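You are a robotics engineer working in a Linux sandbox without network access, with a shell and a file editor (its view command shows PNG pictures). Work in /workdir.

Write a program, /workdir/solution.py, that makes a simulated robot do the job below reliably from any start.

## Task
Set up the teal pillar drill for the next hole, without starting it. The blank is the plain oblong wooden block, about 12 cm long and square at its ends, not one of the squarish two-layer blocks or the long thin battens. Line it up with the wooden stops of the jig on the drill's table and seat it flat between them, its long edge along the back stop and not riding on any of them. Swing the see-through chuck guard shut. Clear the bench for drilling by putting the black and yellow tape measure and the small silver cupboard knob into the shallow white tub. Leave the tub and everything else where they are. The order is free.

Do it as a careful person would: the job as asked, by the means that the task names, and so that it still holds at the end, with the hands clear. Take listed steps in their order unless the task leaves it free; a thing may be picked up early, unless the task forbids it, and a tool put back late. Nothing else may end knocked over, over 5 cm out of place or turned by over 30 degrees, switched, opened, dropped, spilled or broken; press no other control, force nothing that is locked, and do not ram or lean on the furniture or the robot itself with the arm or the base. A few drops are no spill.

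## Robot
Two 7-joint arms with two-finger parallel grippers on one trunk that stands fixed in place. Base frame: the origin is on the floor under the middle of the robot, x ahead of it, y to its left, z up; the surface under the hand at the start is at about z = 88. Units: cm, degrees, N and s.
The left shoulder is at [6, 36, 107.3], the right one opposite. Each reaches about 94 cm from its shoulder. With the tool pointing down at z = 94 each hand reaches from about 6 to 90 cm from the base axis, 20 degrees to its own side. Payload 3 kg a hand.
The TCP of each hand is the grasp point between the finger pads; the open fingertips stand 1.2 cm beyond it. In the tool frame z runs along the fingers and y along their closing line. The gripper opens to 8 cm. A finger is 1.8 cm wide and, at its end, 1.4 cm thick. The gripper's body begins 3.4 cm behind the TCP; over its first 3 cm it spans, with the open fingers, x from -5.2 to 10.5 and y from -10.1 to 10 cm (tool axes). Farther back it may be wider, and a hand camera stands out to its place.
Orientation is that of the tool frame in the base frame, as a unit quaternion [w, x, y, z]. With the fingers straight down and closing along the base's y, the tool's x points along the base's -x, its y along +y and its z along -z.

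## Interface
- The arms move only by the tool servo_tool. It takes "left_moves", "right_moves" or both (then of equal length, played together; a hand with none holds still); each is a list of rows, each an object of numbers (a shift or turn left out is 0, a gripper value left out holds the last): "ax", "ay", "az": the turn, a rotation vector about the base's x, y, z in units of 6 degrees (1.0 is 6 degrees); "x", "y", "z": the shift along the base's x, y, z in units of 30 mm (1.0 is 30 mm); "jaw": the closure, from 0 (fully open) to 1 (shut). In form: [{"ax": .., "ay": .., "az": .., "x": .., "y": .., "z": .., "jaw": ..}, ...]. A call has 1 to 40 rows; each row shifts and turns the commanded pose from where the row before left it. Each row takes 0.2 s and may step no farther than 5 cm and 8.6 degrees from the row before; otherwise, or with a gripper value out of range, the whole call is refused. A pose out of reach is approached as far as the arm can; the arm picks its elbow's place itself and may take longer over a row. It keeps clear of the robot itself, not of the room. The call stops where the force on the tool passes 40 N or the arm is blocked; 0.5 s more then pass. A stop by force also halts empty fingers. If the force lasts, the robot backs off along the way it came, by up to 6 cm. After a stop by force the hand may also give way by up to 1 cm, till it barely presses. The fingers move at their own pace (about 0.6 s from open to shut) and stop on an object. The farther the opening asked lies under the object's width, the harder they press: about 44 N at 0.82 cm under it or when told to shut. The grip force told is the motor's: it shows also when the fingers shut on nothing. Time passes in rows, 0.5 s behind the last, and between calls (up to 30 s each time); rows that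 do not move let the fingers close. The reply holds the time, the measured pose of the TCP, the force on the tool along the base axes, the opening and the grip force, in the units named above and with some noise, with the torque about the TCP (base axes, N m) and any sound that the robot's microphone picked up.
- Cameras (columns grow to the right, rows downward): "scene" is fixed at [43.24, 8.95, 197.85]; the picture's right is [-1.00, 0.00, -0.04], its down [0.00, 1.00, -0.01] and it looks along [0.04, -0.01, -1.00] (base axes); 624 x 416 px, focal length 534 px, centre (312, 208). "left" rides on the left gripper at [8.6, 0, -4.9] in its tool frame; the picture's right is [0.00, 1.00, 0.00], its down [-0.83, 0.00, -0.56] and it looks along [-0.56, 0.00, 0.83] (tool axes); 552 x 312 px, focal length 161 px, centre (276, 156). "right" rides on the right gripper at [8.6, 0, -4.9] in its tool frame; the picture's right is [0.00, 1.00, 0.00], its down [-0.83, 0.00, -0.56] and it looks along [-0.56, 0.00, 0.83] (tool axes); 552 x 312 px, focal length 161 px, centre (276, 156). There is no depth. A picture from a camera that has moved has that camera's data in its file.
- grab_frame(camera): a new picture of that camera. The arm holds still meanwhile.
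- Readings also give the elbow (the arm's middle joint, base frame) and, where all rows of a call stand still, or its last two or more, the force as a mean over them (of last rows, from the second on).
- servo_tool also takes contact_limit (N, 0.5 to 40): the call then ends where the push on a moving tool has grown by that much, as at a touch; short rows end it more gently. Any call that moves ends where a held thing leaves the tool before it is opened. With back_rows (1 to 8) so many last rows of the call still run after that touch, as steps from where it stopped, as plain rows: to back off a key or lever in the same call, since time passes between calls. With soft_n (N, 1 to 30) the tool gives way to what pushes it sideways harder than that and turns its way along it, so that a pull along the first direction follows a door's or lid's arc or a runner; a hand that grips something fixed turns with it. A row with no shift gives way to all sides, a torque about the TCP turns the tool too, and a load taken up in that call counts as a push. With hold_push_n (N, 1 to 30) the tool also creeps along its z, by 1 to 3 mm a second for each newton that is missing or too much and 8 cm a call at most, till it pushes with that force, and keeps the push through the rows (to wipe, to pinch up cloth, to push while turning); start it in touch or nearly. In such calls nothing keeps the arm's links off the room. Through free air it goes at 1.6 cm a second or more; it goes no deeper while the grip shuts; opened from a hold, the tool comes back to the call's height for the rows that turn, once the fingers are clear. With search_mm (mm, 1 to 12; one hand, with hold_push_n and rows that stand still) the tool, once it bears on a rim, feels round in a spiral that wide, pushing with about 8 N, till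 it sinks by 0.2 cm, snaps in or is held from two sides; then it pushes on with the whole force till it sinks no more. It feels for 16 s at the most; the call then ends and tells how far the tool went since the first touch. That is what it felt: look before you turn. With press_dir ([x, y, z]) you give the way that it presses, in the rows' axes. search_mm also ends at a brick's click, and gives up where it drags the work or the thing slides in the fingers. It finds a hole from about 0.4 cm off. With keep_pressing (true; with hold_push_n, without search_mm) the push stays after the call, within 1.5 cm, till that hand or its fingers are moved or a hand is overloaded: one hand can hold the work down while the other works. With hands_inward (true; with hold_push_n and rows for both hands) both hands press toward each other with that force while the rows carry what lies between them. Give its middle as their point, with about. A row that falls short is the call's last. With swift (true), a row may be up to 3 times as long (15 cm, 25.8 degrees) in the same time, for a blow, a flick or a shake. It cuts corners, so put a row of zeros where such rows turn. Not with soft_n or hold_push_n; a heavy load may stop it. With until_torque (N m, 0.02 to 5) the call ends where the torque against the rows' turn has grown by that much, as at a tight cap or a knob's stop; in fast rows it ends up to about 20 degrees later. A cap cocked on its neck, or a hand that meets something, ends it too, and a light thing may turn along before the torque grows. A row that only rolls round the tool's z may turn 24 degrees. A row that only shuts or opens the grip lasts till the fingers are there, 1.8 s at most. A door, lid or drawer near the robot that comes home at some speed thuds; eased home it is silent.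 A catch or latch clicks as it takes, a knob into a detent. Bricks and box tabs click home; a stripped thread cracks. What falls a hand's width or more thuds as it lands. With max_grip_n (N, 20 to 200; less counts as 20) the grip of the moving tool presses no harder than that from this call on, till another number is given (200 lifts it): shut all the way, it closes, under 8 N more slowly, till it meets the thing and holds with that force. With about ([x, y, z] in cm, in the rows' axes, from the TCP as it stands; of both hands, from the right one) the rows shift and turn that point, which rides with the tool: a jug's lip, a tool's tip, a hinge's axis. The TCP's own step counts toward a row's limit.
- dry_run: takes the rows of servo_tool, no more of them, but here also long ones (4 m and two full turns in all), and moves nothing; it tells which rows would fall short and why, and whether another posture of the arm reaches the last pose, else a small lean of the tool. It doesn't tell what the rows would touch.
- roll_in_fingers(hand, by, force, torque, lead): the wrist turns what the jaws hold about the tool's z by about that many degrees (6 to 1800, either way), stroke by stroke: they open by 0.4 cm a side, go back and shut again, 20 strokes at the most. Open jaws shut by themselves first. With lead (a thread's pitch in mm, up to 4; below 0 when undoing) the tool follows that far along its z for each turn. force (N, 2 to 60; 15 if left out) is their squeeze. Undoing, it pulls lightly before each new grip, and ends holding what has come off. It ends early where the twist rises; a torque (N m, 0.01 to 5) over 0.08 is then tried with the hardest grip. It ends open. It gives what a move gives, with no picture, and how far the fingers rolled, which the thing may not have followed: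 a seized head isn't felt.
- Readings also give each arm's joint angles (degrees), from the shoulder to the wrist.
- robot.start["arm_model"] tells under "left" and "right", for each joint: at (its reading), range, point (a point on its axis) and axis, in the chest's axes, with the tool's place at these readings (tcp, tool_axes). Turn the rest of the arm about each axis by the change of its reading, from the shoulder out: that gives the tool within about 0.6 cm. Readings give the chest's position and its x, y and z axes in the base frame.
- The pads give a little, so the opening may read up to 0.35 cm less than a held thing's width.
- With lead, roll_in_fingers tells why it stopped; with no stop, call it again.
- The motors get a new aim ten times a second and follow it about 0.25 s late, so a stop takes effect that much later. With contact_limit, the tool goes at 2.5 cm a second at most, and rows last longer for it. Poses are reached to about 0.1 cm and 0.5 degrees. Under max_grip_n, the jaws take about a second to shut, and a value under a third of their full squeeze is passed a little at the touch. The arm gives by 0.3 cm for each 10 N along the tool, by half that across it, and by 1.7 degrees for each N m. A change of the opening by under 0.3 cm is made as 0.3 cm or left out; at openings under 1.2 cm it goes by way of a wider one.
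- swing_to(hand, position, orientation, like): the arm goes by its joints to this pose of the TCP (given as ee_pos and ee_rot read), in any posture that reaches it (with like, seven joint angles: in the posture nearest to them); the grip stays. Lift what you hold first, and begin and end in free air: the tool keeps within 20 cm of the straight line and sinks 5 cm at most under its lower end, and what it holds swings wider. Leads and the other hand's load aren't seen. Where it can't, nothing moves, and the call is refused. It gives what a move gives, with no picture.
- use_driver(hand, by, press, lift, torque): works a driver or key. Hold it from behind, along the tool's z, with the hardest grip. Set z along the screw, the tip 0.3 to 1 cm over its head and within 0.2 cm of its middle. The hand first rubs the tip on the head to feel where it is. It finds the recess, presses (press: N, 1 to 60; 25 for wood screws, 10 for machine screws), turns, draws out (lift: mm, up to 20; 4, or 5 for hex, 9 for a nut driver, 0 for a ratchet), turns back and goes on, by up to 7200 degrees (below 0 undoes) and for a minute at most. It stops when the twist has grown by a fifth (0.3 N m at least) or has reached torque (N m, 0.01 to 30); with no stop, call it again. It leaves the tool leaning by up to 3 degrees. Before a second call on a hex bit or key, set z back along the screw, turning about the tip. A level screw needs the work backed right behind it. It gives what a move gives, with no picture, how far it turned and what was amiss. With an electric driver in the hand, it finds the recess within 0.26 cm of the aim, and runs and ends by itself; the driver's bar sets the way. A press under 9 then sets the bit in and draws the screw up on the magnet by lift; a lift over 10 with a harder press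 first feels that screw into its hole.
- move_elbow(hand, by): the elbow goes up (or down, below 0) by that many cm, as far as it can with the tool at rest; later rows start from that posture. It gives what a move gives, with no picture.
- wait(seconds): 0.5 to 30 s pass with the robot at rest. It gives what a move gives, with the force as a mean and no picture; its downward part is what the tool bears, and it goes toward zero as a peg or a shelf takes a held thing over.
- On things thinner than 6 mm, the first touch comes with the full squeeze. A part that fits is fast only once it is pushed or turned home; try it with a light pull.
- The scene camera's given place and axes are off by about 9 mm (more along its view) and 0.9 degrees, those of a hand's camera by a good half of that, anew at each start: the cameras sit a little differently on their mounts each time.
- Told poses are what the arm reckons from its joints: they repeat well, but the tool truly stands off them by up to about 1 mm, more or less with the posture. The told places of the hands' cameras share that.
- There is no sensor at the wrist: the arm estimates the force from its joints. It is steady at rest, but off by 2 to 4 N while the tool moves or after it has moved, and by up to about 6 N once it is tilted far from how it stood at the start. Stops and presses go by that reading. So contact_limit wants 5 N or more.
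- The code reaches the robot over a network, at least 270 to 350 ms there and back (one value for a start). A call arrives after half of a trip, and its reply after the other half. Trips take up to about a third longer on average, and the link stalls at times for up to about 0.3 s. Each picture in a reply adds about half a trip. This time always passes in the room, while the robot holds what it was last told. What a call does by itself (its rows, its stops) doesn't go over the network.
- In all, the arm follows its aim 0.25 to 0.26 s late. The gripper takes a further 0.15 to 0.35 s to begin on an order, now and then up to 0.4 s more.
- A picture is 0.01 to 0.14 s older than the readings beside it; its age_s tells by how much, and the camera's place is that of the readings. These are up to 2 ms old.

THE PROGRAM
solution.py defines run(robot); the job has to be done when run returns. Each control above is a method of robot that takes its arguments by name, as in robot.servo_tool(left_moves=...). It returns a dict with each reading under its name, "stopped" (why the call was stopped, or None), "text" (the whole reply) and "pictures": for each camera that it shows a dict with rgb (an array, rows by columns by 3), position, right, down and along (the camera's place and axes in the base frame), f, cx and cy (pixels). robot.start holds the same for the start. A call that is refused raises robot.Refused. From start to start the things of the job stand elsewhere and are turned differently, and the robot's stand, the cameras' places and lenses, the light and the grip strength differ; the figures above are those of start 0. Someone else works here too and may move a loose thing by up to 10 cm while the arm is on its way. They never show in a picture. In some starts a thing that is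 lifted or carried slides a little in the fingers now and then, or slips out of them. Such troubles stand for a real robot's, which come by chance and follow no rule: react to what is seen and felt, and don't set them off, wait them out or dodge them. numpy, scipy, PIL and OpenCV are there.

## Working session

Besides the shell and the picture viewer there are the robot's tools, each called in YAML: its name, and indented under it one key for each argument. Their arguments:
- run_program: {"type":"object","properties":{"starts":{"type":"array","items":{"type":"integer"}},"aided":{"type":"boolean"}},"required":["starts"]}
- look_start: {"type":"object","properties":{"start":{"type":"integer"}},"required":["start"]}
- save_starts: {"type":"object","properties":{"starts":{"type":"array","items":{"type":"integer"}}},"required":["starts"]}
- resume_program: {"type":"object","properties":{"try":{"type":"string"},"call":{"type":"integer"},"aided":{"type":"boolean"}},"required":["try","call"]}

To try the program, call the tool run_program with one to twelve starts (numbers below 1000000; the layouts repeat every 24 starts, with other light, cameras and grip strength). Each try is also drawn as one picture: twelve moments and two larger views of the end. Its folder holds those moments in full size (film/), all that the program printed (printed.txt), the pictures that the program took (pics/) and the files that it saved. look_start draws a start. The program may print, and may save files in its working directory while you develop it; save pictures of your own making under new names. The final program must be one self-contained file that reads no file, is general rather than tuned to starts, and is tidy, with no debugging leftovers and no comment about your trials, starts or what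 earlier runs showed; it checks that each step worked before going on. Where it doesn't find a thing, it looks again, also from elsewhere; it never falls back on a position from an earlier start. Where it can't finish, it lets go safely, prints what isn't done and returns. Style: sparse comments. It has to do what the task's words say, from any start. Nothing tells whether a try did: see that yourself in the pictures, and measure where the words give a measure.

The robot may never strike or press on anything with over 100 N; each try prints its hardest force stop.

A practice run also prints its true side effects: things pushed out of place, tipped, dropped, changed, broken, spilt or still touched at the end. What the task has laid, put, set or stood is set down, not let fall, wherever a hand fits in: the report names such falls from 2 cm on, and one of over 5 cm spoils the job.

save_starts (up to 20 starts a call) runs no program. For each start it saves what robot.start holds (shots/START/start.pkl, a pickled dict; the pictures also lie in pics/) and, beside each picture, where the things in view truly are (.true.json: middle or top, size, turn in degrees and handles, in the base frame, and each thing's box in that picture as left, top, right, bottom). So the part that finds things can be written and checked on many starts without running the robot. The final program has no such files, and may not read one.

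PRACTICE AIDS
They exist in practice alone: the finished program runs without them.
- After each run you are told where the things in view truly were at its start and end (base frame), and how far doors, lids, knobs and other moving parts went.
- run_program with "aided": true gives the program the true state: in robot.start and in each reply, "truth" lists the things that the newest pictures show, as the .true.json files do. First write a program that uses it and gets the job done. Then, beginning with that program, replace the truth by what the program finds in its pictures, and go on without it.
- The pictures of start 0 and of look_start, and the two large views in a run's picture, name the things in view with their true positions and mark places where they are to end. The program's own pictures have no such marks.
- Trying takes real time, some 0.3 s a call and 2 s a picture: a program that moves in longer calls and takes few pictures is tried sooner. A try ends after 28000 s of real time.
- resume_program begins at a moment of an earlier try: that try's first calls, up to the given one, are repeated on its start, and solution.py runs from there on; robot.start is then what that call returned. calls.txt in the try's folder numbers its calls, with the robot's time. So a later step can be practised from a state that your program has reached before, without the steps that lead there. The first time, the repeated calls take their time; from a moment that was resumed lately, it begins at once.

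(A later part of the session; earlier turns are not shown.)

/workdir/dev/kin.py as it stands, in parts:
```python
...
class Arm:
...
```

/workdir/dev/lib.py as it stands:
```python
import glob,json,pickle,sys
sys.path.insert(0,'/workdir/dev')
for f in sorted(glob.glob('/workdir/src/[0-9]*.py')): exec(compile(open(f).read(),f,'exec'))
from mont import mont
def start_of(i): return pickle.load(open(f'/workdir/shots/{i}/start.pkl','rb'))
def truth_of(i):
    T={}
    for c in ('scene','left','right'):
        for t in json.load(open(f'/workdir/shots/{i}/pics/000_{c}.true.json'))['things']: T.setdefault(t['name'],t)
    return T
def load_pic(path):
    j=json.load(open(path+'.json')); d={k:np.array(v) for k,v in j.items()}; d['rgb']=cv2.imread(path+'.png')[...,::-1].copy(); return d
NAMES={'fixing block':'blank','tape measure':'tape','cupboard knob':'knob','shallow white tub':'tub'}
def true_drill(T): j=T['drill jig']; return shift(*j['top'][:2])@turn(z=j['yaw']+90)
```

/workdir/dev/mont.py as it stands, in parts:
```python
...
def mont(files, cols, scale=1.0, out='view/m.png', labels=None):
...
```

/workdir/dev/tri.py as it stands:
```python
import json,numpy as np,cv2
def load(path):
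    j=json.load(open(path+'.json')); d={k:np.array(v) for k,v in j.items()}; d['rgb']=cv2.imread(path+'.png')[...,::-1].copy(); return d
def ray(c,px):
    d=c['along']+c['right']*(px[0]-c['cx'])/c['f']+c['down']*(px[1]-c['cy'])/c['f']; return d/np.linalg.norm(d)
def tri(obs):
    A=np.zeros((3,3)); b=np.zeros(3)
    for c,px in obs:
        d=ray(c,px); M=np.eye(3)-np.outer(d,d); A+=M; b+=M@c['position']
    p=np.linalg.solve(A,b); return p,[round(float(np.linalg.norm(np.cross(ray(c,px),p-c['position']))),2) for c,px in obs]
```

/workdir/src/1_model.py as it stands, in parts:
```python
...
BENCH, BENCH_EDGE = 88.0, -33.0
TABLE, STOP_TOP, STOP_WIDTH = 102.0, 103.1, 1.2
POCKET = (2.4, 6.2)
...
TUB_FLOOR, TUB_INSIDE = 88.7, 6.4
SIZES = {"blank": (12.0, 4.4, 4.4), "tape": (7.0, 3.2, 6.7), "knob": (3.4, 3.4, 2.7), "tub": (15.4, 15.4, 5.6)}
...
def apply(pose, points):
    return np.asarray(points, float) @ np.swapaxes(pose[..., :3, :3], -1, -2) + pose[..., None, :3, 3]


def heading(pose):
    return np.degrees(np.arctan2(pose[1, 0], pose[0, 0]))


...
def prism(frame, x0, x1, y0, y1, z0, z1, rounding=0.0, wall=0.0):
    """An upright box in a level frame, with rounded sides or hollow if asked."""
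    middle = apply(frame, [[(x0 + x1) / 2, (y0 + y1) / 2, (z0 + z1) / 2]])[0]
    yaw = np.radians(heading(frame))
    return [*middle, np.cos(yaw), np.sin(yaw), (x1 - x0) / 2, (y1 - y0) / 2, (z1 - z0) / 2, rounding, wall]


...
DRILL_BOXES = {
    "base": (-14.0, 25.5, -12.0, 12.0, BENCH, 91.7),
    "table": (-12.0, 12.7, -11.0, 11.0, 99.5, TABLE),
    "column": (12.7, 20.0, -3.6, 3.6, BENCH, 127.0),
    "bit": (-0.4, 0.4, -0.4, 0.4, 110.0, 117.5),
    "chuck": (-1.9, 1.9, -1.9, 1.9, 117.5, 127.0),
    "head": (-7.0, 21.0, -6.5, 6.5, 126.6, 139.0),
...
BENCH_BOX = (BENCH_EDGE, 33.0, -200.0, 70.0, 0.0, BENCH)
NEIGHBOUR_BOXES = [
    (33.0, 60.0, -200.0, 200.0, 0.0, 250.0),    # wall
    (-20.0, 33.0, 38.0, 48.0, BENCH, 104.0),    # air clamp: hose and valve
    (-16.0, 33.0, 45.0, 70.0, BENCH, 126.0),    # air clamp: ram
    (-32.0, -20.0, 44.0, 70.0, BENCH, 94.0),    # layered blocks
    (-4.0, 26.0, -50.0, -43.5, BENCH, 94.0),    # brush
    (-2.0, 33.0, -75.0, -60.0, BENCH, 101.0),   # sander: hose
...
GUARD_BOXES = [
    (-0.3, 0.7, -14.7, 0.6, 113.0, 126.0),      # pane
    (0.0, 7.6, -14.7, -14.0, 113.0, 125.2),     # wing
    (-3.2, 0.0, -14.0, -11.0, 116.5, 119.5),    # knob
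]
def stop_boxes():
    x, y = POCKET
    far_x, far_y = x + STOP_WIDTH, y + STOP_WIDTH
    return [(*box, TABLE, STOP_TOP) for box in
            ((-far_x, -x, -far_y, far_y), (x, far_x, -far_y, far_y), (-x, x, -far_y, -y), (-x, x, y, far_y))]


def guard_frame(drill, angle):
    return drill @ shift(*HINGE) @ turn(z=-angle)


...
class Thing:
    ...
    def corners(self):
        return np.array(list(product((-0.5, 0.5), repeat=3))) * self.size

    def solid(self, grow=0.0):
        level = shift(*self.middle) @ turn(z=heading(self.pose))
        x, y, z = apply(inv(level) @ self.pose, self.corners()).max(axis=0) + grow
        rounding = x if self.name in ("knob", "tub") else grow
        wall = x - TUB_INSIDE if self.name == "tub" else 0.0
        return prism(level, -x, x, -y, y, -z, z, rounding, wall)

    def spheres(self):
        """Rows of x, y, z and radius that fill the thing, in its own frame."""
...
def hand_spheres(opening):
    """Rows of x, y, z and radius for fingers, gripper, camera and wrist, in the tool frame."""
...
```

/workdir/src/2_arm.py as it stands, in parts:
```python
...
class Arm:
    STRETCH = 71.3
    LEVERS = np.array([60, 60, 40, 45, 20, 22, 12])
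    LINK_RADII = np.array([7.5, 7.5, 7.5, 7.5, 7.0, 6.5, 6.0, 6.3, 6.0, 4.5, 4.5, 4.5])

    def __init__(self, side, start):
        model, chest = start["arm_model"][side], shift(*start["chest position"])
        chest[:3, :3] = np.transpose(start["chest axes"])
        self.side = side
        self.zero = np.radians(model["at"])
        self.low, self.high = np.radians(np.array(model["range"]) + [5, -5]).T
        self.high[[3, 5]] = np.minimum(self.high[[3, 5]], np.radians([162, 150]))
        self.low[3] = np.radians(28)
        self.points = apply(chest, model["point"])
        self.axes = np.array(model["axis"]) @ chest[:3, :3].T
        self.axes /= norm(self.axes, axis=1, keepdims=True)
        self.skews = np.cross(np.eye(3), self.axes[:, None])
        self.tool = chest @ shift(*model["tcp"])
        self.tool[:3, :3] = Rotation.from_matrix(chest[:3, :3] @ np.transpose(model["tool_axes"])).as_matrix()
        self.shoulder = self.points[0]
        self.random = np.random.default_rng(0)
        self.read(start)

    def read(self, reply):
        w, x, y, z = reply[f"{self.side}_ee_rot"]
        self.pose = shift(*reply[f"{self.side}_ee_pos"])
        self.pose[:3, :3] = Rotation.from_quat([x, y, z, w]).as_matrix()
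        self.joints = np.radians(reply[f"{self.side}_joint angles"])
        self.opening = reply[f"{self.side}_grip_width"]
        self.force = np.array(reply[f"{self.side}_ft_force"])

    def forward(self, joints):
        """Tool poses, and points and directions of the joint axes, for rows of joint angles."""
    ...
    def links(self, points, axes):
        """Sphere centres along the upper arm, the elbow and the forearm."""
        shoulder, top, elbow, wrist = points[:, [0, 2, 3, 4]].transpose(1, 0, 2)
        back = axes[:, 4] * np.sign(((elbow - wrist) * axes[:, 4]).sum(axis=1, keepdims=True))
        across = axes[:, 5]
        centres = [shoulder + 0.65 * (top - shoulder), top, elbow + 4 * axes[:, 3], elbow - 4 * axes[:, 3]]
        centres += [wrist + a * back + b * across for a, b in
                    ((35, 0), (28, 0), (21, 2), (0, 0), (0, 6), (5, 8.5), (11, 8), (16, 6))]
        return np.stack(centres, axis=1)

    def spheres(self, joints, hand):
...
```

```bash
cd /workdir; cat dev/ba.py; cat dev/overlay.py; cat dev/mont.py; cat dev/explore3.py; cat shots/0/pics/000_scene.true.json | head -c 3000; ls runs/005_start0/pics | head -50
```

```text
import sys; sys.path.insert(0,'dev')
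from tri import *
from scipy.spatial.transform import Rotation as Rot
from scipy.optimize import least_squares
from mont import mont
def cam(c,m):
    R=np.c_[c['right'],c['down'],c['along']]
    return c['position']+R@m[:3],R@Rot.from_rotvec(np.radians(m[3:])).as_matrix()
def proj(c,m,p):
    P,R=cam(c,m); q=(p-P)@R; z=np.maximum(q[:,2:],0.5)
    return q[:,:2]/z*c['f']+[c['cx']-.5,c['cy']-.5],q[:,2]
def rect(u0,u1,v0,v1,z): 
    c=[(u0,v0,z),(u1,v0,z),(u1,v1,z),(u0,v1,z)]; return [(c[i],c[(i+1)%4]) for i in range(4)]
names=dict(t=1.2,h=1.2,tu0=-12,tu1=12.5,tv=10.5,tz=100,bu0=-14,bu1=23,bv=11.5,bz=92,cu=16,cr=2.5,wall=38,front=-33,yu=-8.2,yv=4.7,yz0=129.5,yz1=137,hu=-7.3,hv=7.5,guardz=113,gu=-21.8)
def model(d):
    S=rect(-2.4,2.4,-6.2,6.2,102+d['h'])+rect(-2.4-d['t'],2.4+d['t'],-6.2-d['t'],6.2+d['t'],102+d['h'])
    S+=rect(-2.4-d['t'],2.4+d['t'],-6.2-d['t'],6.2+d['t'],102)+rect(-2.4,2.4,-6.2,6.2,102)
    S+=rect(d['tu0'],d['tu1'],-d['tv'],d['tv'],101.9)+rect(d['tu0'],d['tu1'],-d['tv'],d['tv'],d['tz'])
    S+=rect(d['bu0'],d['bu1'],-d['bv'],d['bv'],88)+rect(d['bu0'],d['bu1'],-d['bv'],d['bv'],d['bz'])
    S+=[((d['front'],-70,88),(d['front'],50,88)),((d['wall'],-50,88),(d['wall'],50,88))]
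    S+=[((d['yu'],-d['yv'],d['yz0']),(d['yu'],d['yv'],d['yz0'])),((d['yu'],-d['yv'],d['yz1']),(d['yu'],d['yv'],d['yz1']))]
    S+=[((0,0,110),(0,0,127)),((d['hu'],d['hv'],113),(d['hu'],d['hv'],126))]
    return np.array(S,float)+[76,15,0]
def boxes(d):
    t=d['t'];h=102+d['h']
    B=[(-2.4-t,-2.4,-6.2-t,6.2+t,102,h),(2.4,2.4+t,-6.2-t,6.2+t,102,h),(-2.4,2.4,-6.2-t,-6.2,102,h),(-2.4,2.4,6.2,6.2+t,102,h),(d['tu0'],d['tu1'],-d['tv'],d['tv'],d['tz'],101.9),(d['bu0'],d['bu1'],-d['bv'],d['bv'],88,d['bz'])]
    return np.array(B).reshape(-1,3,2)+np.array([76,15,0])[:,None]
def hidden(P,p,B):
    d=p-P; out=np.zeros(len(p),bool)
    for b in B:
        t0=(b[:,0]+.02-P)/d; t1=(b[:,1]-.02-P)/d
        a=np.minimum(t0,t1).max(1); e=np.maximum(t0,t1).min(1); out|=(a<e)&(a<1)&(e>0)
    return out
def draw(c,m,S,B,sc=3):
    im=cv2.resize(c['rgb'][...,::-1],None,fx=sc,fy=sc,interpolation=cv2.INTER_CUBIC)
    P,_=cam(c,m)
    for a,b in S:
        p=a+(b-a)*np.linspace(0,1,int(np.linalg.norm(b-a)*3)+2)[:,None]; px,z=proj(c,m,p)
        for q in px[(z>1)&~hidden(P,p,B)]:
            if abs(q).max()<2000: cv2.circle(im,tuple(int(round(x)) for x in (q+.5)*sc-.5),1,(255,0,255),-1)
    return im
def hits(c,m,S,B,idx,rad):
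    P,_=cam(c,m); img=cv2.GaussianBlur(c['rgb'].astype(np.float32),(0,0),0.6); out=[]
    for i in idx:
        a,b=S[i]; s=np.linspace(.08,.92,16); p=a+(b-a)*s[:,None]; px,z=proj(c,m,p); tg=proj(c,m,p+(b-a)*.001)[0]-px
        tg/=np.linalg.norm(tg,axis=1)[:,None]+1e-9; n=tg[:,::-1]*[1,-1]
        o=np.arange(-rad-1,rad+1.01,.25)
        g=px[:,None,None]+n[:,None,None]*o[None,:,None,None]+tg[:,None,None]*np.array([-1,0,1])[None,None,:,None]
        v=cv2.remap(img,g.reshape(16,-1,2).astype(np.float32),None,cv2.INTER_CUBIC).reshape(16,len(o),3,3).mean(2)
        gr=np.linalg.norm(v[:,4:]-v[:,:-4],axis=2); oo=o[2:-2]; k=(gr*np.exp(-(oo/rad)**2*.7)).argmax(1)
        ok=(z>2)&~hidden(P,p,B)&(px[:,0]>5)&(px[:,0]<2*c['cx']-5)&(px[:,1]>5)&(px[:,1]<2*c['cy']-5)
        for j in np.where(ok)[0]:
            kk=k[j]
            while 0<kk<len(oo)-1 and gr[j,kk]<max(gr[j,kk-1],gr[j,kk+1]): kk+=1 if gr[j,kk+1]>gr[j,kk-1] else -1
            if 0<kk<len(oo)-1 and gr[j,kk]>12:
                y=gr[j,kk-1:kk+2]; off=oo[kk]+.25*.5*(y[0]-y[2])/(y[0]-2*y[1]+y[2]-1e-9)
                out.append((i,s[j],*(px[j]+n[j]*off),*n[j]))
    return np.array(out)
if __name__=='__main__':
    P='runs/003_start0/pics/'
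    V=[(load(P+n+'_right'),0) for n in ('002','006','008','010','014','017')]+[(load(P+n+'_left'),1) for n in ('019','022','024','027','030')]
    V+=[(load('shots/0/pics/000_right'),0),(load('shots/0/pics/000_left'),1),(load('shots/0/pics/000_scene'),2)]
    x=np.r_[list(names.values()),np.zeros(18)]; n=len(names); x0=x.copy()
    def un(x): return dict(zip(names,x[:n])),x[n:].reshape(3,6)
    for it,rad in enumerate([8,6,5,4,3,3,2,2,1.5]):
        d,M=un(x); S=model(d); B=boxes(d)
        idx=list(range(16,24))+[32] if it<2 else list(range(24))+[32]
        H=[hits(c,M[k],S,B,idx,rad) for c,k in V]
        def res(x):
            d,M=un(x); S=model(d); r=[]
            for (c,k),h in zip(V,H):
                i=h[:,0].astype(int); p=S[i,0]+(S[i,1]-S[i,0])*h[:,1:2]
                r.append(((proj(c,M[k],p)[0]-h[:,2:4])*h[:,4:6]).sum(1))
            return np.r_[np.concatenate(r),(x-x0)[:n]*.5,(x-x0)[n:]*1.5]
        s=least_squares(res,x,loss='soft_l1' if it<4 else 'cauchy',f_scale=.3); x=s.x
        print(rad,np.median(abs(s.fun)).round(2),{k:round(float(v),2) for k,v in list(un(x)[0].items())[:6]},round(un(x)[0]['front'],1))
    d,M=un(x); print(M.round(2)); np.save('dev/mount0.npy',M)
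    S=model(d);B=boxes(d)
    mont([draw(c,M[k],S,B,2.0) for c,k in [V[i] for i in (1,4,7,8)]],2,.85,'view/a.png')
    mont([draw(c,M[k],S,B,2.0) for c,k in [V[i] for i in (5,11,12,13)]],2,.8,'view/b.png')
from lib import *
def P(c,p):
    q=(p-c['position'])@np.c_[c['right'],c['down'],c['along']]; return q[:,:2]/np.maximum(q[:,2:],1)*c['f']+[c['cx'],c['cy']],q[:,2]
ims=[]
for i,cam in ((2,'scene'),(5,'scene'),(19,'scene'),(13,'scene'),(4,'left'),(3,'right')):
    s=start_of(i); c=s['pictures'][cam]; im=cv2.resize(c['rgb'][...,::-1],None,fx=1.5,fy=1.5); D=true_drill(truth_of(i))
    for side in ('left','right'):
        if cam!='scene': break
        a=Arm(side,s); cen,r=a.spheres(a.joints[None],hand_spheres(8)); px,z=P(c,cen[0])
        for p,rr,zz in zip(px,r,z):
            if rr>1.5: cv2.circle(im,tuple((p*1.5).astype(int)),int(rr/zz*c['f']*1.5),(255,0,0),1)
    for F,bs in ((D,list(DRILL_BOXES.values())+NEIGHBOUR_BOXES[1:]),(guard_frame(D,90),GUARD_BOXES)):
        for b in bs:
            cs=np.array(list(product(b[0:2],b[2:4],b[4:6]))); px,z=P(c,apply(F,cs))
            for m in range(8):
                for k in (1,2,4):
                    if not m&k and min(z[m],z[m|k])>3: cv2.line(im,tuple((px[m]*1.5).astype(int)),tuple((px[m|k]*1.5).astype(int)),(255,0,255),1)
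    ims.append(im)
mont(ims,2,1,'view/a.png')
import sys, cv2, numpy as np
def mont(files, cols, scale=1.0, out='view/m.png', labels=None):
    ims=[cv2.imread(f) if isinstance(f,str) else f for f in files]
    ims=[cv2.resize(i,None,fx=scale,fy=scale,interpolation=cv2.INTER_CUBIC if scale>1 else cv2.INTER_AREA) for i in ims]
    h=max(i.shape[0] for i in ims); w=max(i.shape[1] for i in ims)
    rows=(len(ims)+cols-1)//cols
    M=np.zeros((rows*h,cols*w,3),np.uint8)
    for k,i in enumerate(ims):
        M[k//cols*h:k//cols*h+i.shape[0],k%cols*w:k%cols*w+i.shape[1]]=i
        if labels: cv2.putText(M,str(labels[k]),(k%cols*w+3,k//cols*h+16),0,0.55,(255,0,255),2)
    cv2.imwrite(out,M)
if __name__=='__main__':
    mont(sys.argv[4:],int(sys.argv[2]),float(sys.argv[3]),sys.argv[1])
def run(robot):
    d=Dev(robot); A={s:Arm(robot.start,s) for s in ('left','right')}
    def swing(side,q):
        p,R,_,_=A[side].fk(np.radians(q))
        try:
            t=d.last['t']; d.last=r=robot.swing_to(hand=side,position=p[0].round(2).tolist(),orientation=mat_to_quat(R[0]),like=[float(x) for x in q])
            print('swing',side,np.round(q),'->',r[side+'_joint angles'],p[0].round(2),r[side+'_ee_pos'],round(r['t']-t,1),r['stopped'],[k for k in r if k not in robot.start])
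        except robot.Refused as e: print('refused',np.round(q),p[0].round(1),e)
    q=np.array(robot.start['right_joint angles'])
    swing('right',q+[3,0,0,0,0,0,0])
    swing('right',q+[-20,0,20,0,0,0,0])
    swing('right',[-60,-50,0,140,0,60,0])
    swing('right',[-60,-50,0,140,0,60,-170])
    swing('right',[20,-30,0,130,0,70,20])
    D=tool_frame([0,0,-1],[-1,0,0])
    for p in ([60,-22,104],[62,-22,100],[72,-10,96],[72,-6,93],[72,-10,104]):
        qq,e=A['right'].ik(np.array(p,float),D,np.radians(d.last['right_joint angles'])); swing('right',np.degrees(qq[0]))
    R=tool_frame([0,.866,-.5],[0,0,1])
    d.go('right',[70,-10,115],D)
    qq,e=A['right'].ik(np.array([70,-5,112.]),R,np.radians([[30,30,0,90,90,90,60],[30,30,0,90,-90,90,-100],[30,30,0,90,90,90,-100]])); print(e); swing('right',np.degrees(qq[e.argmin()]))
    for x in (80,83,84,85,86,87,88,90):
        d.go('right',[x,-5,112],R); p,R1=d.pose('right'); F=p-20.7*R1[:,2]-[6,-36,107.3]; al=F@R1[:,2]; print('   wrist dist',np.hypot(al,np.sqrt(F@F-al*al)-8.8).round(2))
    d.go('right',[70,-15,115],R)
    swing('right',[20,-30,0,130,0,70,20])
    H=np.array([68.7,22.5,0])
    def gp(phi,r=9.5,off=1.0,z=120):
        a=np.radians(phi); return H+r*np.array([-np.sin(a),-np.cos(a),0])+off*np.array([-np.cos(a),np.sin(a),0])+[0,0,z]
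    def gR(az): return rotz(az)@tool_frame([1,0,-.2],[0,0,-1])
    d.go('left',[45,35,130],gR(-30),jaw=1)
    d.go('left',gp(90,off=5),gR(-60))
    for phi in (90,80,70,60,45,30,20,10,5,2,0,-2,-4,-6):
        d.go('left',gp(phi),gR(-60+(90-phi)*.5),contact_limit=15); r=d.shot('scene')
        print('  guard',[t['now'] for t in r['truth'] if t['name']=='chuck guard'],[k for k in d.last if 'sound' in k or 'heard' in k], [l for l in d.last['text'].split('\n') if not l.startswith(('left','right','chest','t:'))])
    d.go('left',gp(0,off=8),gR(-15)); r=d.shot('left'); print('  guard',[t['now'] for t in r['truth'] if t['name']=='chuck guard'])
{"time_s": 0.0, "things": [{"name": "fixing block", "centre": [56.3, -2.2, 90.2], "size": [12.0, 4.4, 4.4], "yaw": 45.0, "tilt": 0, "foot_top_z": [88.0, 92.4], "box": [248, 132, 306, 191]}, {"name": "drill jig", "top": [76.0, 15.0, 102.0], "size": [12.4, 4.8], "yaw": -90.0}, {"name": "chuck guard", "centre": [60.0, 21.6, 120.4], "handles": [[56.2, 24.4, 118.0]], "moves": "turns", "axis": [0.0, 0.0, -1.0], "pivot": [68.7, 22.5, 88.0], "now": 90.0, "shut_open": [0.0, 100.0], "box": [158, 257, 273, 325]}, {"name": "tape measure", "centre": [53.6, 11.9, 91.3], "size": [7.2, 3.2, 6.7], "yaw": -70.0, "tilt": 1, "foot_top_z": [88.0, 94.7], "box": [277, 213, 304, 251]}, {"name": "shallow white tub", "centre": [59.6, -22.1, 90.8], "size": [15.6, 14.8, 5.6], "yaw": -9.0, "tilt": 0, "foot_top_z": [88.0, 93.6], "box": [220, 21, 295, 100]}, {"name": "cupboard knob", "centre": [50.3, 26.1, 89.3], "size": [3.4, 3.4, 2.7], "yaw": 32.0, "tilt": 0, "foot_top_z": [88.0, 90.7], "box": [300, 293, 316, 309]}, {"name": "drill start button", "centre": [66.9, 17.2, 133.2], "moves": "slides", "axis": [1.0, 0.0, 0.0], "now": -0.0, "shut_open": [0.0, 0.4], "box": [142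, 276, 157, 295]}, {"name": "drill stop button", "centre": [66.9, 12.8, 133.2], "moves": "slides", "axis": [1.0, 0.0, 0.0], "now": -0.0, "shut_open": [0.0, 0.4], "box": [142, 240, 157, 259]}, {"name": "drill feed lever", "centre": [76.2, 4.7, 138.2], "handles": [[72.0, 1.7, 147.0]], "moves": "turns", "axis": [0.0, -1.0, 0.0], "pivot": [79.0, 8.7, 132.0], "now": -0.0, "shut_open": [0.0, 95.0], "box": [22, 124, 78, 195]}, {"name": "drill quill", "centre": [76.0, 15.0, 128.3], "moves": "slides", "axis": [0.0, 0.0, -1.0], "now": -0.0, "shut_open": [0.0, 6.5]}, {"name": "drill chuck", "centre": [76.0, 15.0, 120.4], "moves": "turns", "axis": [0.0, 0.0, -1.0], "pivot": [76.0, 15.0, 118.0], "now": 0.0, "shut_open": [0.0, 360.0]}, {"name": "drill speed dial", "centre": [82.0, 22.7, 133.5], "handles": [[82.0, 23.0, 133.5]], "moves": "turns", "axis": [0.0, -1.0, 0.0], "pivot": [82.0, 21.2, 133.5], "now": 0.0, "shut_open": [0.0, 90.0]}]}000_left.json
000_left.png
000_right.json
000_right.png
000_scene.json
000_scene.png
034_scene.json
034_scene.png
036_scene.json
036_scene.png
038_scene.json
038_scene.png
040_scene.json
040_scene.png
042_scene.json
042_scene.png
044_scene.json
044_scene.png
046_scene.json
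046_scene.png
048_scene.json
048_scene.png
050_scene.json
050_scene.png
052_scene.json
052_scene.png
054_scene.json
054_scene.png
056_scene.json
056_scene.png
058_scene.json
058_scene.png
060_scene.json
060_scene.png
062_left.json
062_left.png
```

View /workdir/start0/pics/000_scene.png

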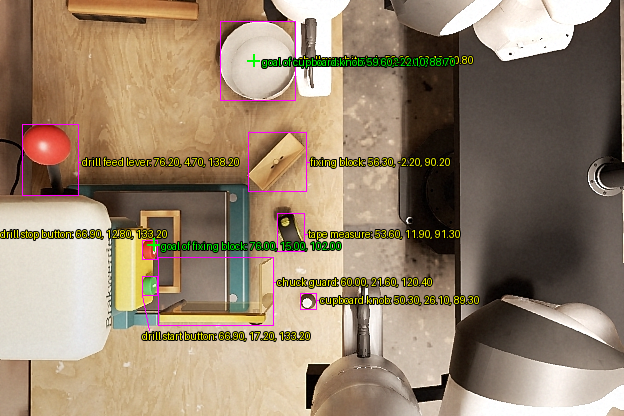

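```bash
cd /workdir; cat > dev/overlay2.py <<'E'
from lib import *
def P(c,p):
    q=(p-c['position'])@np.c_[c['right'],c['down'],c['along']]; return q[:,:2]/np.maximum(q[:,2:],1)*c['f']+[c['cx'],c['cy']],q[:,2]
ims=[]
for i in map(int,sys.argv[1:]):
    s=start_of(i); c=s['pictures']['scene']; im=cv2.resize(c['rgb'][...,::-1],None,fx=1.5,fy=1.5)
    for side in ('left','right'):
        a=Arm(side,s); cen,r=a.spheres(a.joints[None],hand_spheres(8)); px,z=P(c,cen[0])
        print(side,np.degrees(a.joints).round(), a.forward(a.joints[None])[2][0,5].round(2))
        for p,rr,zz in zip(px,r,z):
            if rr>2.5: cv2.circle(im,tuple((p*1.5).astype(int)),int(rr/zz*c['f']*1.5),(255,0,0),1)
    ims.append(im)
mont(ims,2,1,'view/a.png')
E
python dev/overlay2.py 2 5 19 14
```

```text
left [  3. -39.  -8. 118.  -5. 101.  -4.] [-0.08  1.    0.  ]
right [ 40.  -4.  14.  75.   1. 110.  54.] [-0.81  0.58  0.  ]
left [  9. -18.  10.  90.   3. 108.  20.] [ 0.34  0.94 -0.  ]
right [  9. -14.  11.  81.   3. 112.  21.] [-0.36  0.93 -0.  ]
left [  0.  -2.   6.  81.   0. 101.   6.] [0.11 0.99 0.  ]
right [ 23.  -5.   8.  80.   1. 105.  32.] [-0.53  0.85  0.  ]
left [-10. -29.  -6. 108.  -3. 101. -16.] [-0.27  0.96  0.  ]
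right [ 40.  -7.  13.  79.   2. 108.  54.] [-0.8  0.6  0. ]
```

View /workdir/view/a.png

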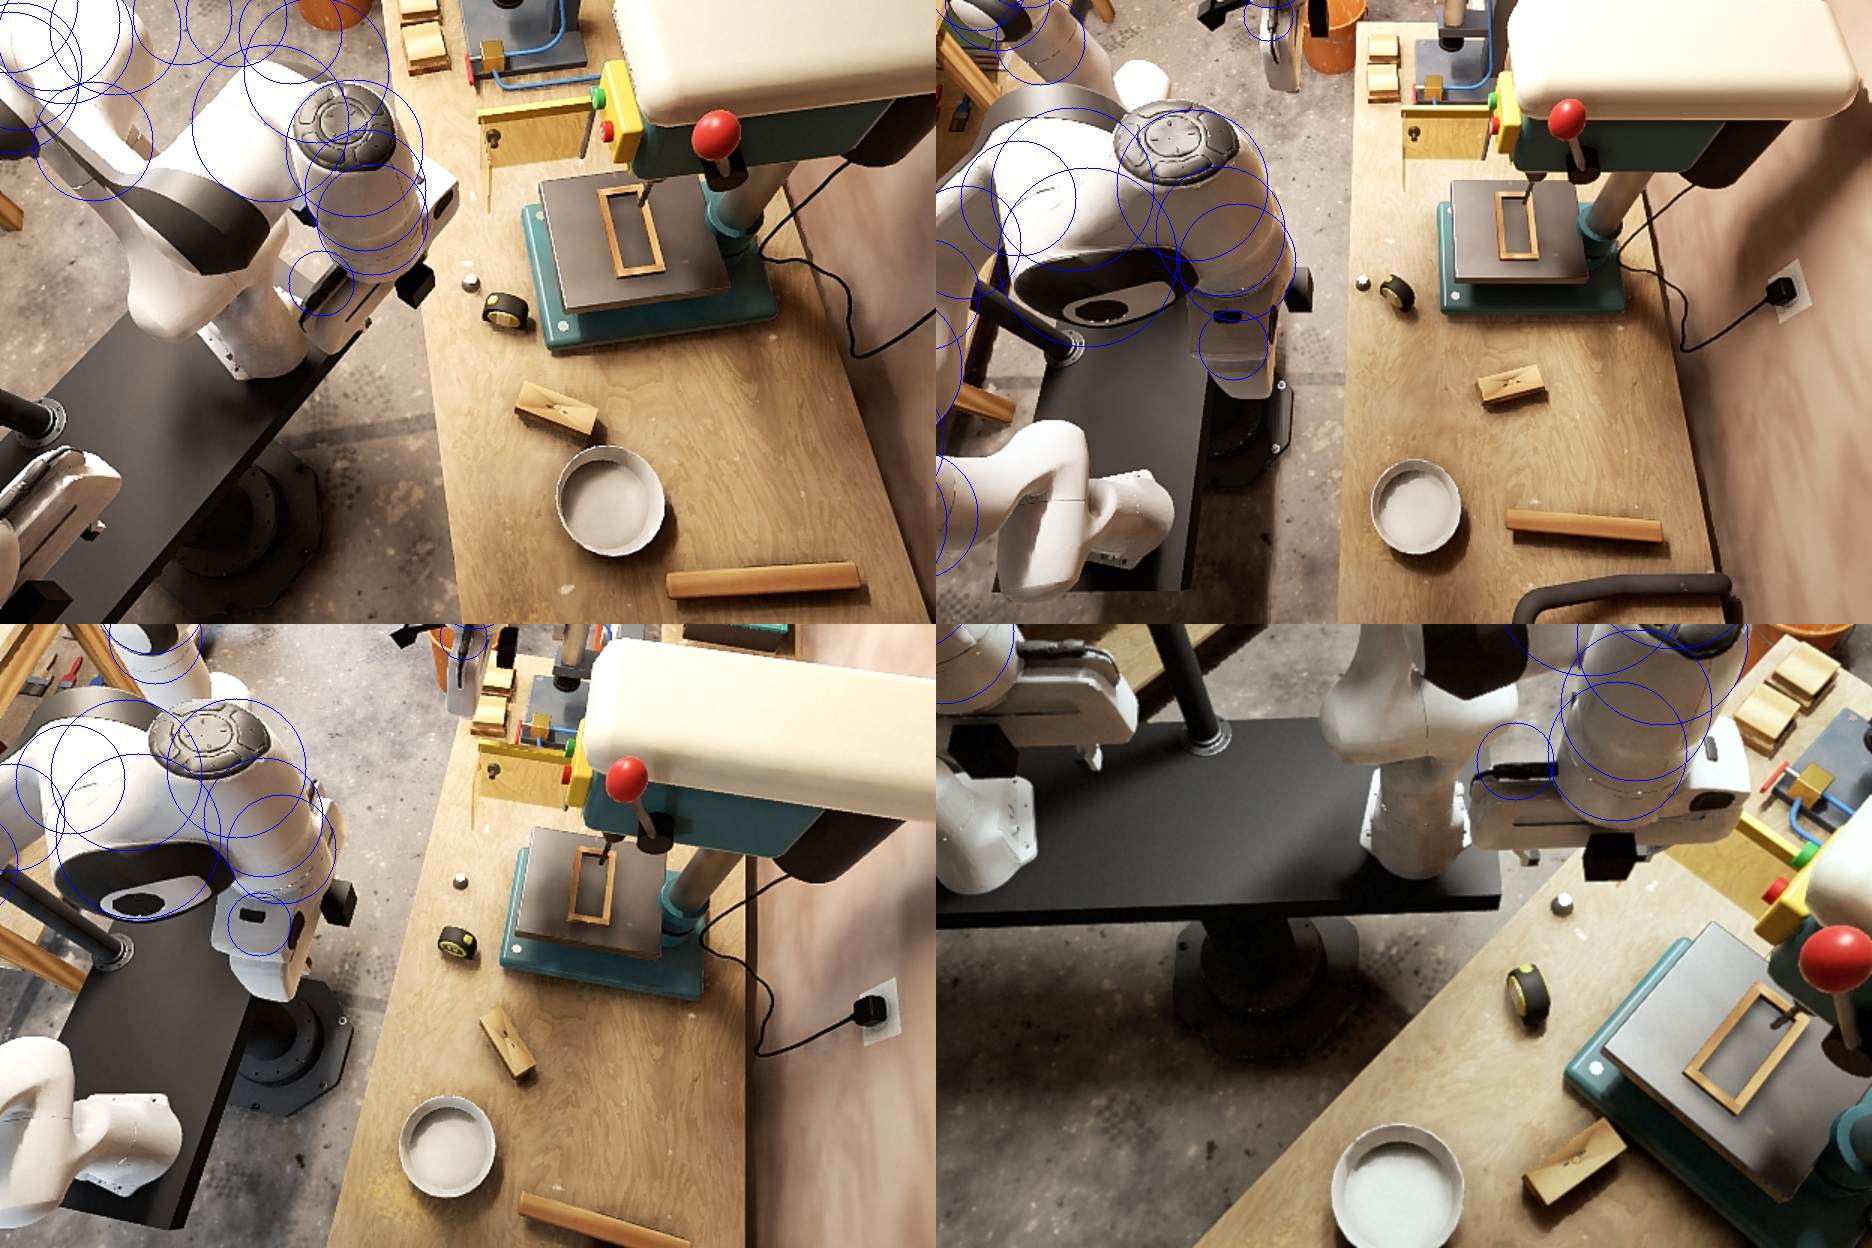

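```bash
cd /workdir; python - <<'E'
import re
p='src/2_arm.py'; s=open(p).read()
s=s.replace("LINK_RADII = np.array([7.5, 7.5, 7.5, 7.5, 7.0, 6.5, 6.0, 6.3, 6.0, 4.5, 4.5, 4.5])","LINK_RADII = np.array([7.5, 7.5, 7.5, 7.5, 7.0, 6.5, 6.0, 6.0, 6.0, 4.5, 4.5, 4.5, 5.5])")
s=s.replace("""        return np.stack(centres, axis=1)
""","""        offset = np.cross(axes[:, 6], np.cross(points[:, 6] - wrist, axes[:, 6]))
        return np.stack([*centres, wrist + offset / 2], axis=1)
""")
s=s.replace('''"""Sphere centres along the upper arm, the elbow and the forearm."""''','''"""Sphere centres along the upper arm, the elbow, the forearm and the wrist."""''')
s=s.replace("""        self.random = np.random.default_rng(0)
""","""        self.random = np.random.default_rng(0)
        self.load = None
""")
open(p,'w').write(s)
p='src/1_model.py'; s=open(p).read()
s=s.replace('"chuck": (-1.9, 1.9, -1.9, 1.9, 117.5, 127.0),','"chuck": (-1.9, 1.9, -1.9, 1.9, 117.5, 127.0, 1.9),')
s=s.replace("(-4.0, 26.0, -50.0, -43.5, BENCH, 94.0),    # brush","(-2.0, 26.0, -60.0, -43.5, BENCH, 94.0),    # brush")
s+='''

class Scene:
    """What is known of the bench: the drill's frame, the guard's angle and the loose things."""

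    def __init__(self):
        self.drill, self.guard, self.things = None, 90.0, {}

    def fixtures(self):
        return [prism(self.drill, *box) for box in (BENCH_BOX, *DRILL_BOXES.values(), *stop_boxes(), *NEIGHBOUR_BOXES)]

    def solids(self, without=()):
        solids = self.fixtures() + [thing.solid(0.2) for name, thing in self.things.items() if name not in without]
        if "guard" not in without:
            solids += [prism(guard_frame(self.drill, self.guard), *box) for box in GUARD_BOXES]
        return solids

    def in_tub(self, name):
        if name not in self.things or "tub" not in self.things:
            return False
        offset = self.things[name].middle - self.things["tub"].middle
        return norm(offset[:2]) < TUB_INSIDE - 0.5 and offset[2] < 2.5

    def seated(self):
        if "blank" not in self.things:
            return False
        blank = self.things["blank"]
        reach = abs(apply(inv(self.drill) @ blank.pose, blank.corners())).max(axis=0)
        return (reach < [POCKET[0] + 0.25, POCKET[1] + 0.25, TABLE + SIZES["blank"][2] + 0.45]).all()
'''
open(p,'w').write(s)
E
python - <<'E'
import sys; sys.path.insert(0,'/workdir/dev')
from lib import *
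for i in range(24):
    T=truth_of(i); D=true_drill(T); s=start_of(i)
    out=[]
    for n,k in NAMES.items():
        if n in T:
            t=T[n]; p=apply(inv(D),[t['centre']])[0]; out.append(f"{k} ({p[0]:.0f},{p[1]:.0f},{p[2]:.1f}) {(t['yaw']-heading(D)+90)%180-90:.0f} {t['size']}")
    print(i,round(heading(D)),T['chuck guard']['now'],*out)
E
```

```text
0 0 90.0 blank (-20,-17,90.2) 45 [12.0, 4.4, 4.4] tape (-22,-3,91.3) -70 [7.2, 3.2, 6.7] knob (-26,11,89.3) 32 [3.4, 3.4, 2.7] tub (-16,-37,90.8) -9 [15.6, 14.8, 5.6]
1 0 90.0 blank (-4,-26,90.2) -80 [12.0, 4.4, 4.4] tape (-24,-10,91.3) 23 [7.2, 3.2, 6.7] knob (-26,6,89.3) 66 [3.4, 3.4, 2.7] tub (-22,-38,90.8) -7 [15.6, 14.8, 5.6]
2 45 90.0 blank (-14,-23,90.2) -30 [12.0, 4.4, 4.4] tape (-20,-6,91.3) -23 [7.2, 3.2, 6.7] knob (-24,1,89.3) 39 [3.4, 3.4, 2.7] tub (-9,-37,90.8) 5 [15.6, 14.8, 5.6]
3 -45 90.0 blank (-27,-20,90.2) 34 [12.0, 4.4, 4.4] tape (-25,-10,91.3) 48 [7.2, 3.2, 6.7] knob (-31,1,89.3) 45 [3.4, 3.4, 2.7] tub (6,-33,90.8) -6 [15.6, 14.8, 5.6]
4 0 90.0 blank (-1,-23,90.2) 66 [12.0, 4.4, 4.4] tape (-22,-2,91.3) 67 [7.2, 3.2, 6.7] knob (-28,8,89.3) 84 [3.4, 3.4, 2.7] tub (-18,-39,90.8) 88 [15.6, 14.8, 5.6]
5 0 90.0 blank (-1,-28,90.2) 14 [12.0, 4.4, 4.4] tape (-23,-9,91.3) -40 [7.2, 3.2, 6.7] knob (-30,-6,89.3) -15 [3.4, 3.4, 2.7] tub (-20,-50,90.8) -82 [15.6, 14.8, 5.6]
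6 0 90.0 blank (-5,-24,90.2) 83 [12.0, 4.4, 4.4] tape (-20,-3,91.3) 23 [7.2, 3.2, 6.7] knob (-28,5,89.3) 61 [3.4, 3.4, 2.7] tub (-15,-42,90.8) 0 [15.6, 14.8, 5.6]
7 0 90.0 blank (-9,-24,90.2) 27 [12.0, 4.4, 4.4] tape (-19,-5,91.3) -20 [7.2, 3.2, 6.7] knob (-23,4,89.3) -30 [3.4, 3.4, 2.7] tub (-16,-42,90.8) 58 [15.6, 14.8, 5.6]
8 0 90.0 blank (1,-23,90.2) -59 [12.0, 4.4, 4.4] tape (-24,1,91.3) 89 [7.2, 3.2, 6.7] knob (-30,7,89.3) -72 [3.4, 3.4, 2.7] tub (-22,-34,90.8) -1 [15.6, 14.8, 5.6]
9 -45 90.0 blank (-7,-23,90.2) -53 [12.0, 4.4, 4.4] tape (-22,-12,91.3) -7 [7.2, 3.2, 6.7] knob (-28,-2,89.3) -34 [3.4, 3.4, 2.7] tub (-8,-40,90.8) 11 [15.6, 14.8, 5.6]
10 0 90.0 blank (-9,-19,90.2) 23 [12.0, 4.4, 4.4] tape (-23,-14,91.3) -44 [7.2, 3.2, 6.7] knob (-25,-3,89.3) -50 [3.4, 3.4, 2.7] tub (1,-38,90.8) 70 [15.6, 14.8, 5.6]
11 -45 90.0 blank (1,-21,90.2) 46 [12.0, 4.4, 4.4] tape (-19,-12,91.3) 85 [7.2, 3.2, 6.7] knob (-30,-10,89.3) 58 [3.4, 3.4, 2.7] tub (3,-37,90.8) 78 [15.6, 14.8, 5.6]
12 0 90.0 blank (-30,-28,90.2) 81 [12.0, 4.4, 4.4] tape (-23,-5,91.3) 22 [7.2, 3.2, 6.7] knob (-29,3,89.3) 14 [3.4, 3.4, 2.7] tub (-16,-35,90.8) 74 [15.6, 14.8, 5.6]
13 0 90.0 blank (-12,-28,90.2) -90 [12.0, 4.4, 4.4] tape (-24,-17,91.3) 7 [7.2, 3.2, 6.7] knob (-29,-12,89.3) 79 [3.4, 3.4, 2.7] tub (-21,-54,90.8) -25 [15.6, 14.8, 5.6]
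14 45 90.0 blank (-6,-21,90.2) 77 [12.0, 4.4, 4.4] tape (-24,-8,91.3) -29 [7.2, 3.2, 6.7] knob (-29,6,89.3) -85 [3.4, 3.4, 2.7] tub (-19,-38,90.8) 11 [15.6, 14.8, 5.6]
15 0 90.0 blank (1,-25,90.2) -26 [12.0, 4.4, 4.4] tape (-23,-14,91.3) 72 [7.2, 3.2, 6.7] knob (-29,-6,89.3) -58 [3.4, 3.4, 2.7] tub (-17,-50,90.8) -74 [15.6, 14.8, 5.6]
16 0 90.0 blank (-20,-10,90.2) 10 [12.0, 4.4, 4.4] tape (-25,-3,91.3) -7 [7.2, 3.2, 6.7] knob (-30,5,89.3) -79 [3.4, 3.4, 2.7] tub (-22,-39,90.8) -35 [15.6, 14.8, 5.6]
17 0 90.0 blank (-2,-30,90.2) 83 [12.0, 4.4, 4.4] tape (-21,-2,91.3) 0 [7.2, 3.2, 6.7] knob (-23,3,89.3) 6 [3.4, 3.4, 2.7] tub (-20,-44,90.8) -84 [15.6, 14.8, 5.6]
18 0 90.0 blank (-0,-20,90.2) -9 [12.0, 4.4, 4.4] tape (-22,-7,91.3) -74 [7.2, 3.2, 6.7] knob (-24,3,89.3) -53 [3.4, 3.4, 2.7] tub (-16,-46,90.8) -66 [15.6, 14.8, 5.6]
19 0 90.0 blank (-10,-28,90.2) -49 [12.0, 4.4, 4.4] tape (-22,-10,91.3) -10 [7.2, 3.2, 6.7] knob (-24,4,89.3) 25 [3.4, 3.4, 2.7] tub (-17,-46,90.8) -38 [15.6, 14.8, 5.6]
20 0 90.0 blank (-25,-25,90.2) 21 [12.0, 4.4, 4.4] tape (-25,-10,91.3) 85 [7.2, 3.2, 6.7] knob (-29,2,89.3) -24 [3.4, 3.4, 2.7] tub (-6,-36,90.8) -44 [15.6, 14.8, 5.6]
21 0 90.0 blank (-20,-22,90.2) 21 [12.0, 4.4, 4.4] tape (-21,-6,91.3) 0 [7.2, 3.2, 6.7] knob (-28,-3,89.3) 2 [3.4, 3.4, 2.7] tub (-5,-36,90.8) -5 [15.6, 14.8, 5.6]
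22 -45 90.0 blank (-2,-21,90.2) 29 [12.0, 4.4, 4.4] tape (-23,-1,91.3) -68 [7.2, 3.2, 6.7] knob (-31,6,89.3) -82 [3.4, 3.4, 2.7] tub (-14,-39,90.8) 1 [15.6, 14.8, 5.6]
23 0 90.0 blank (-29,-29,90.2) 67 [12.0, 4.4, 4.4] tape (-17,-16,91.3) -29 [7.2, 3.2, 6.7] knob (-23,-2,89.3) 16 [3.4, 3.4, 2.7] tub (1,-35,90.8) 30 [15.6, 14.8, 5.6]
```

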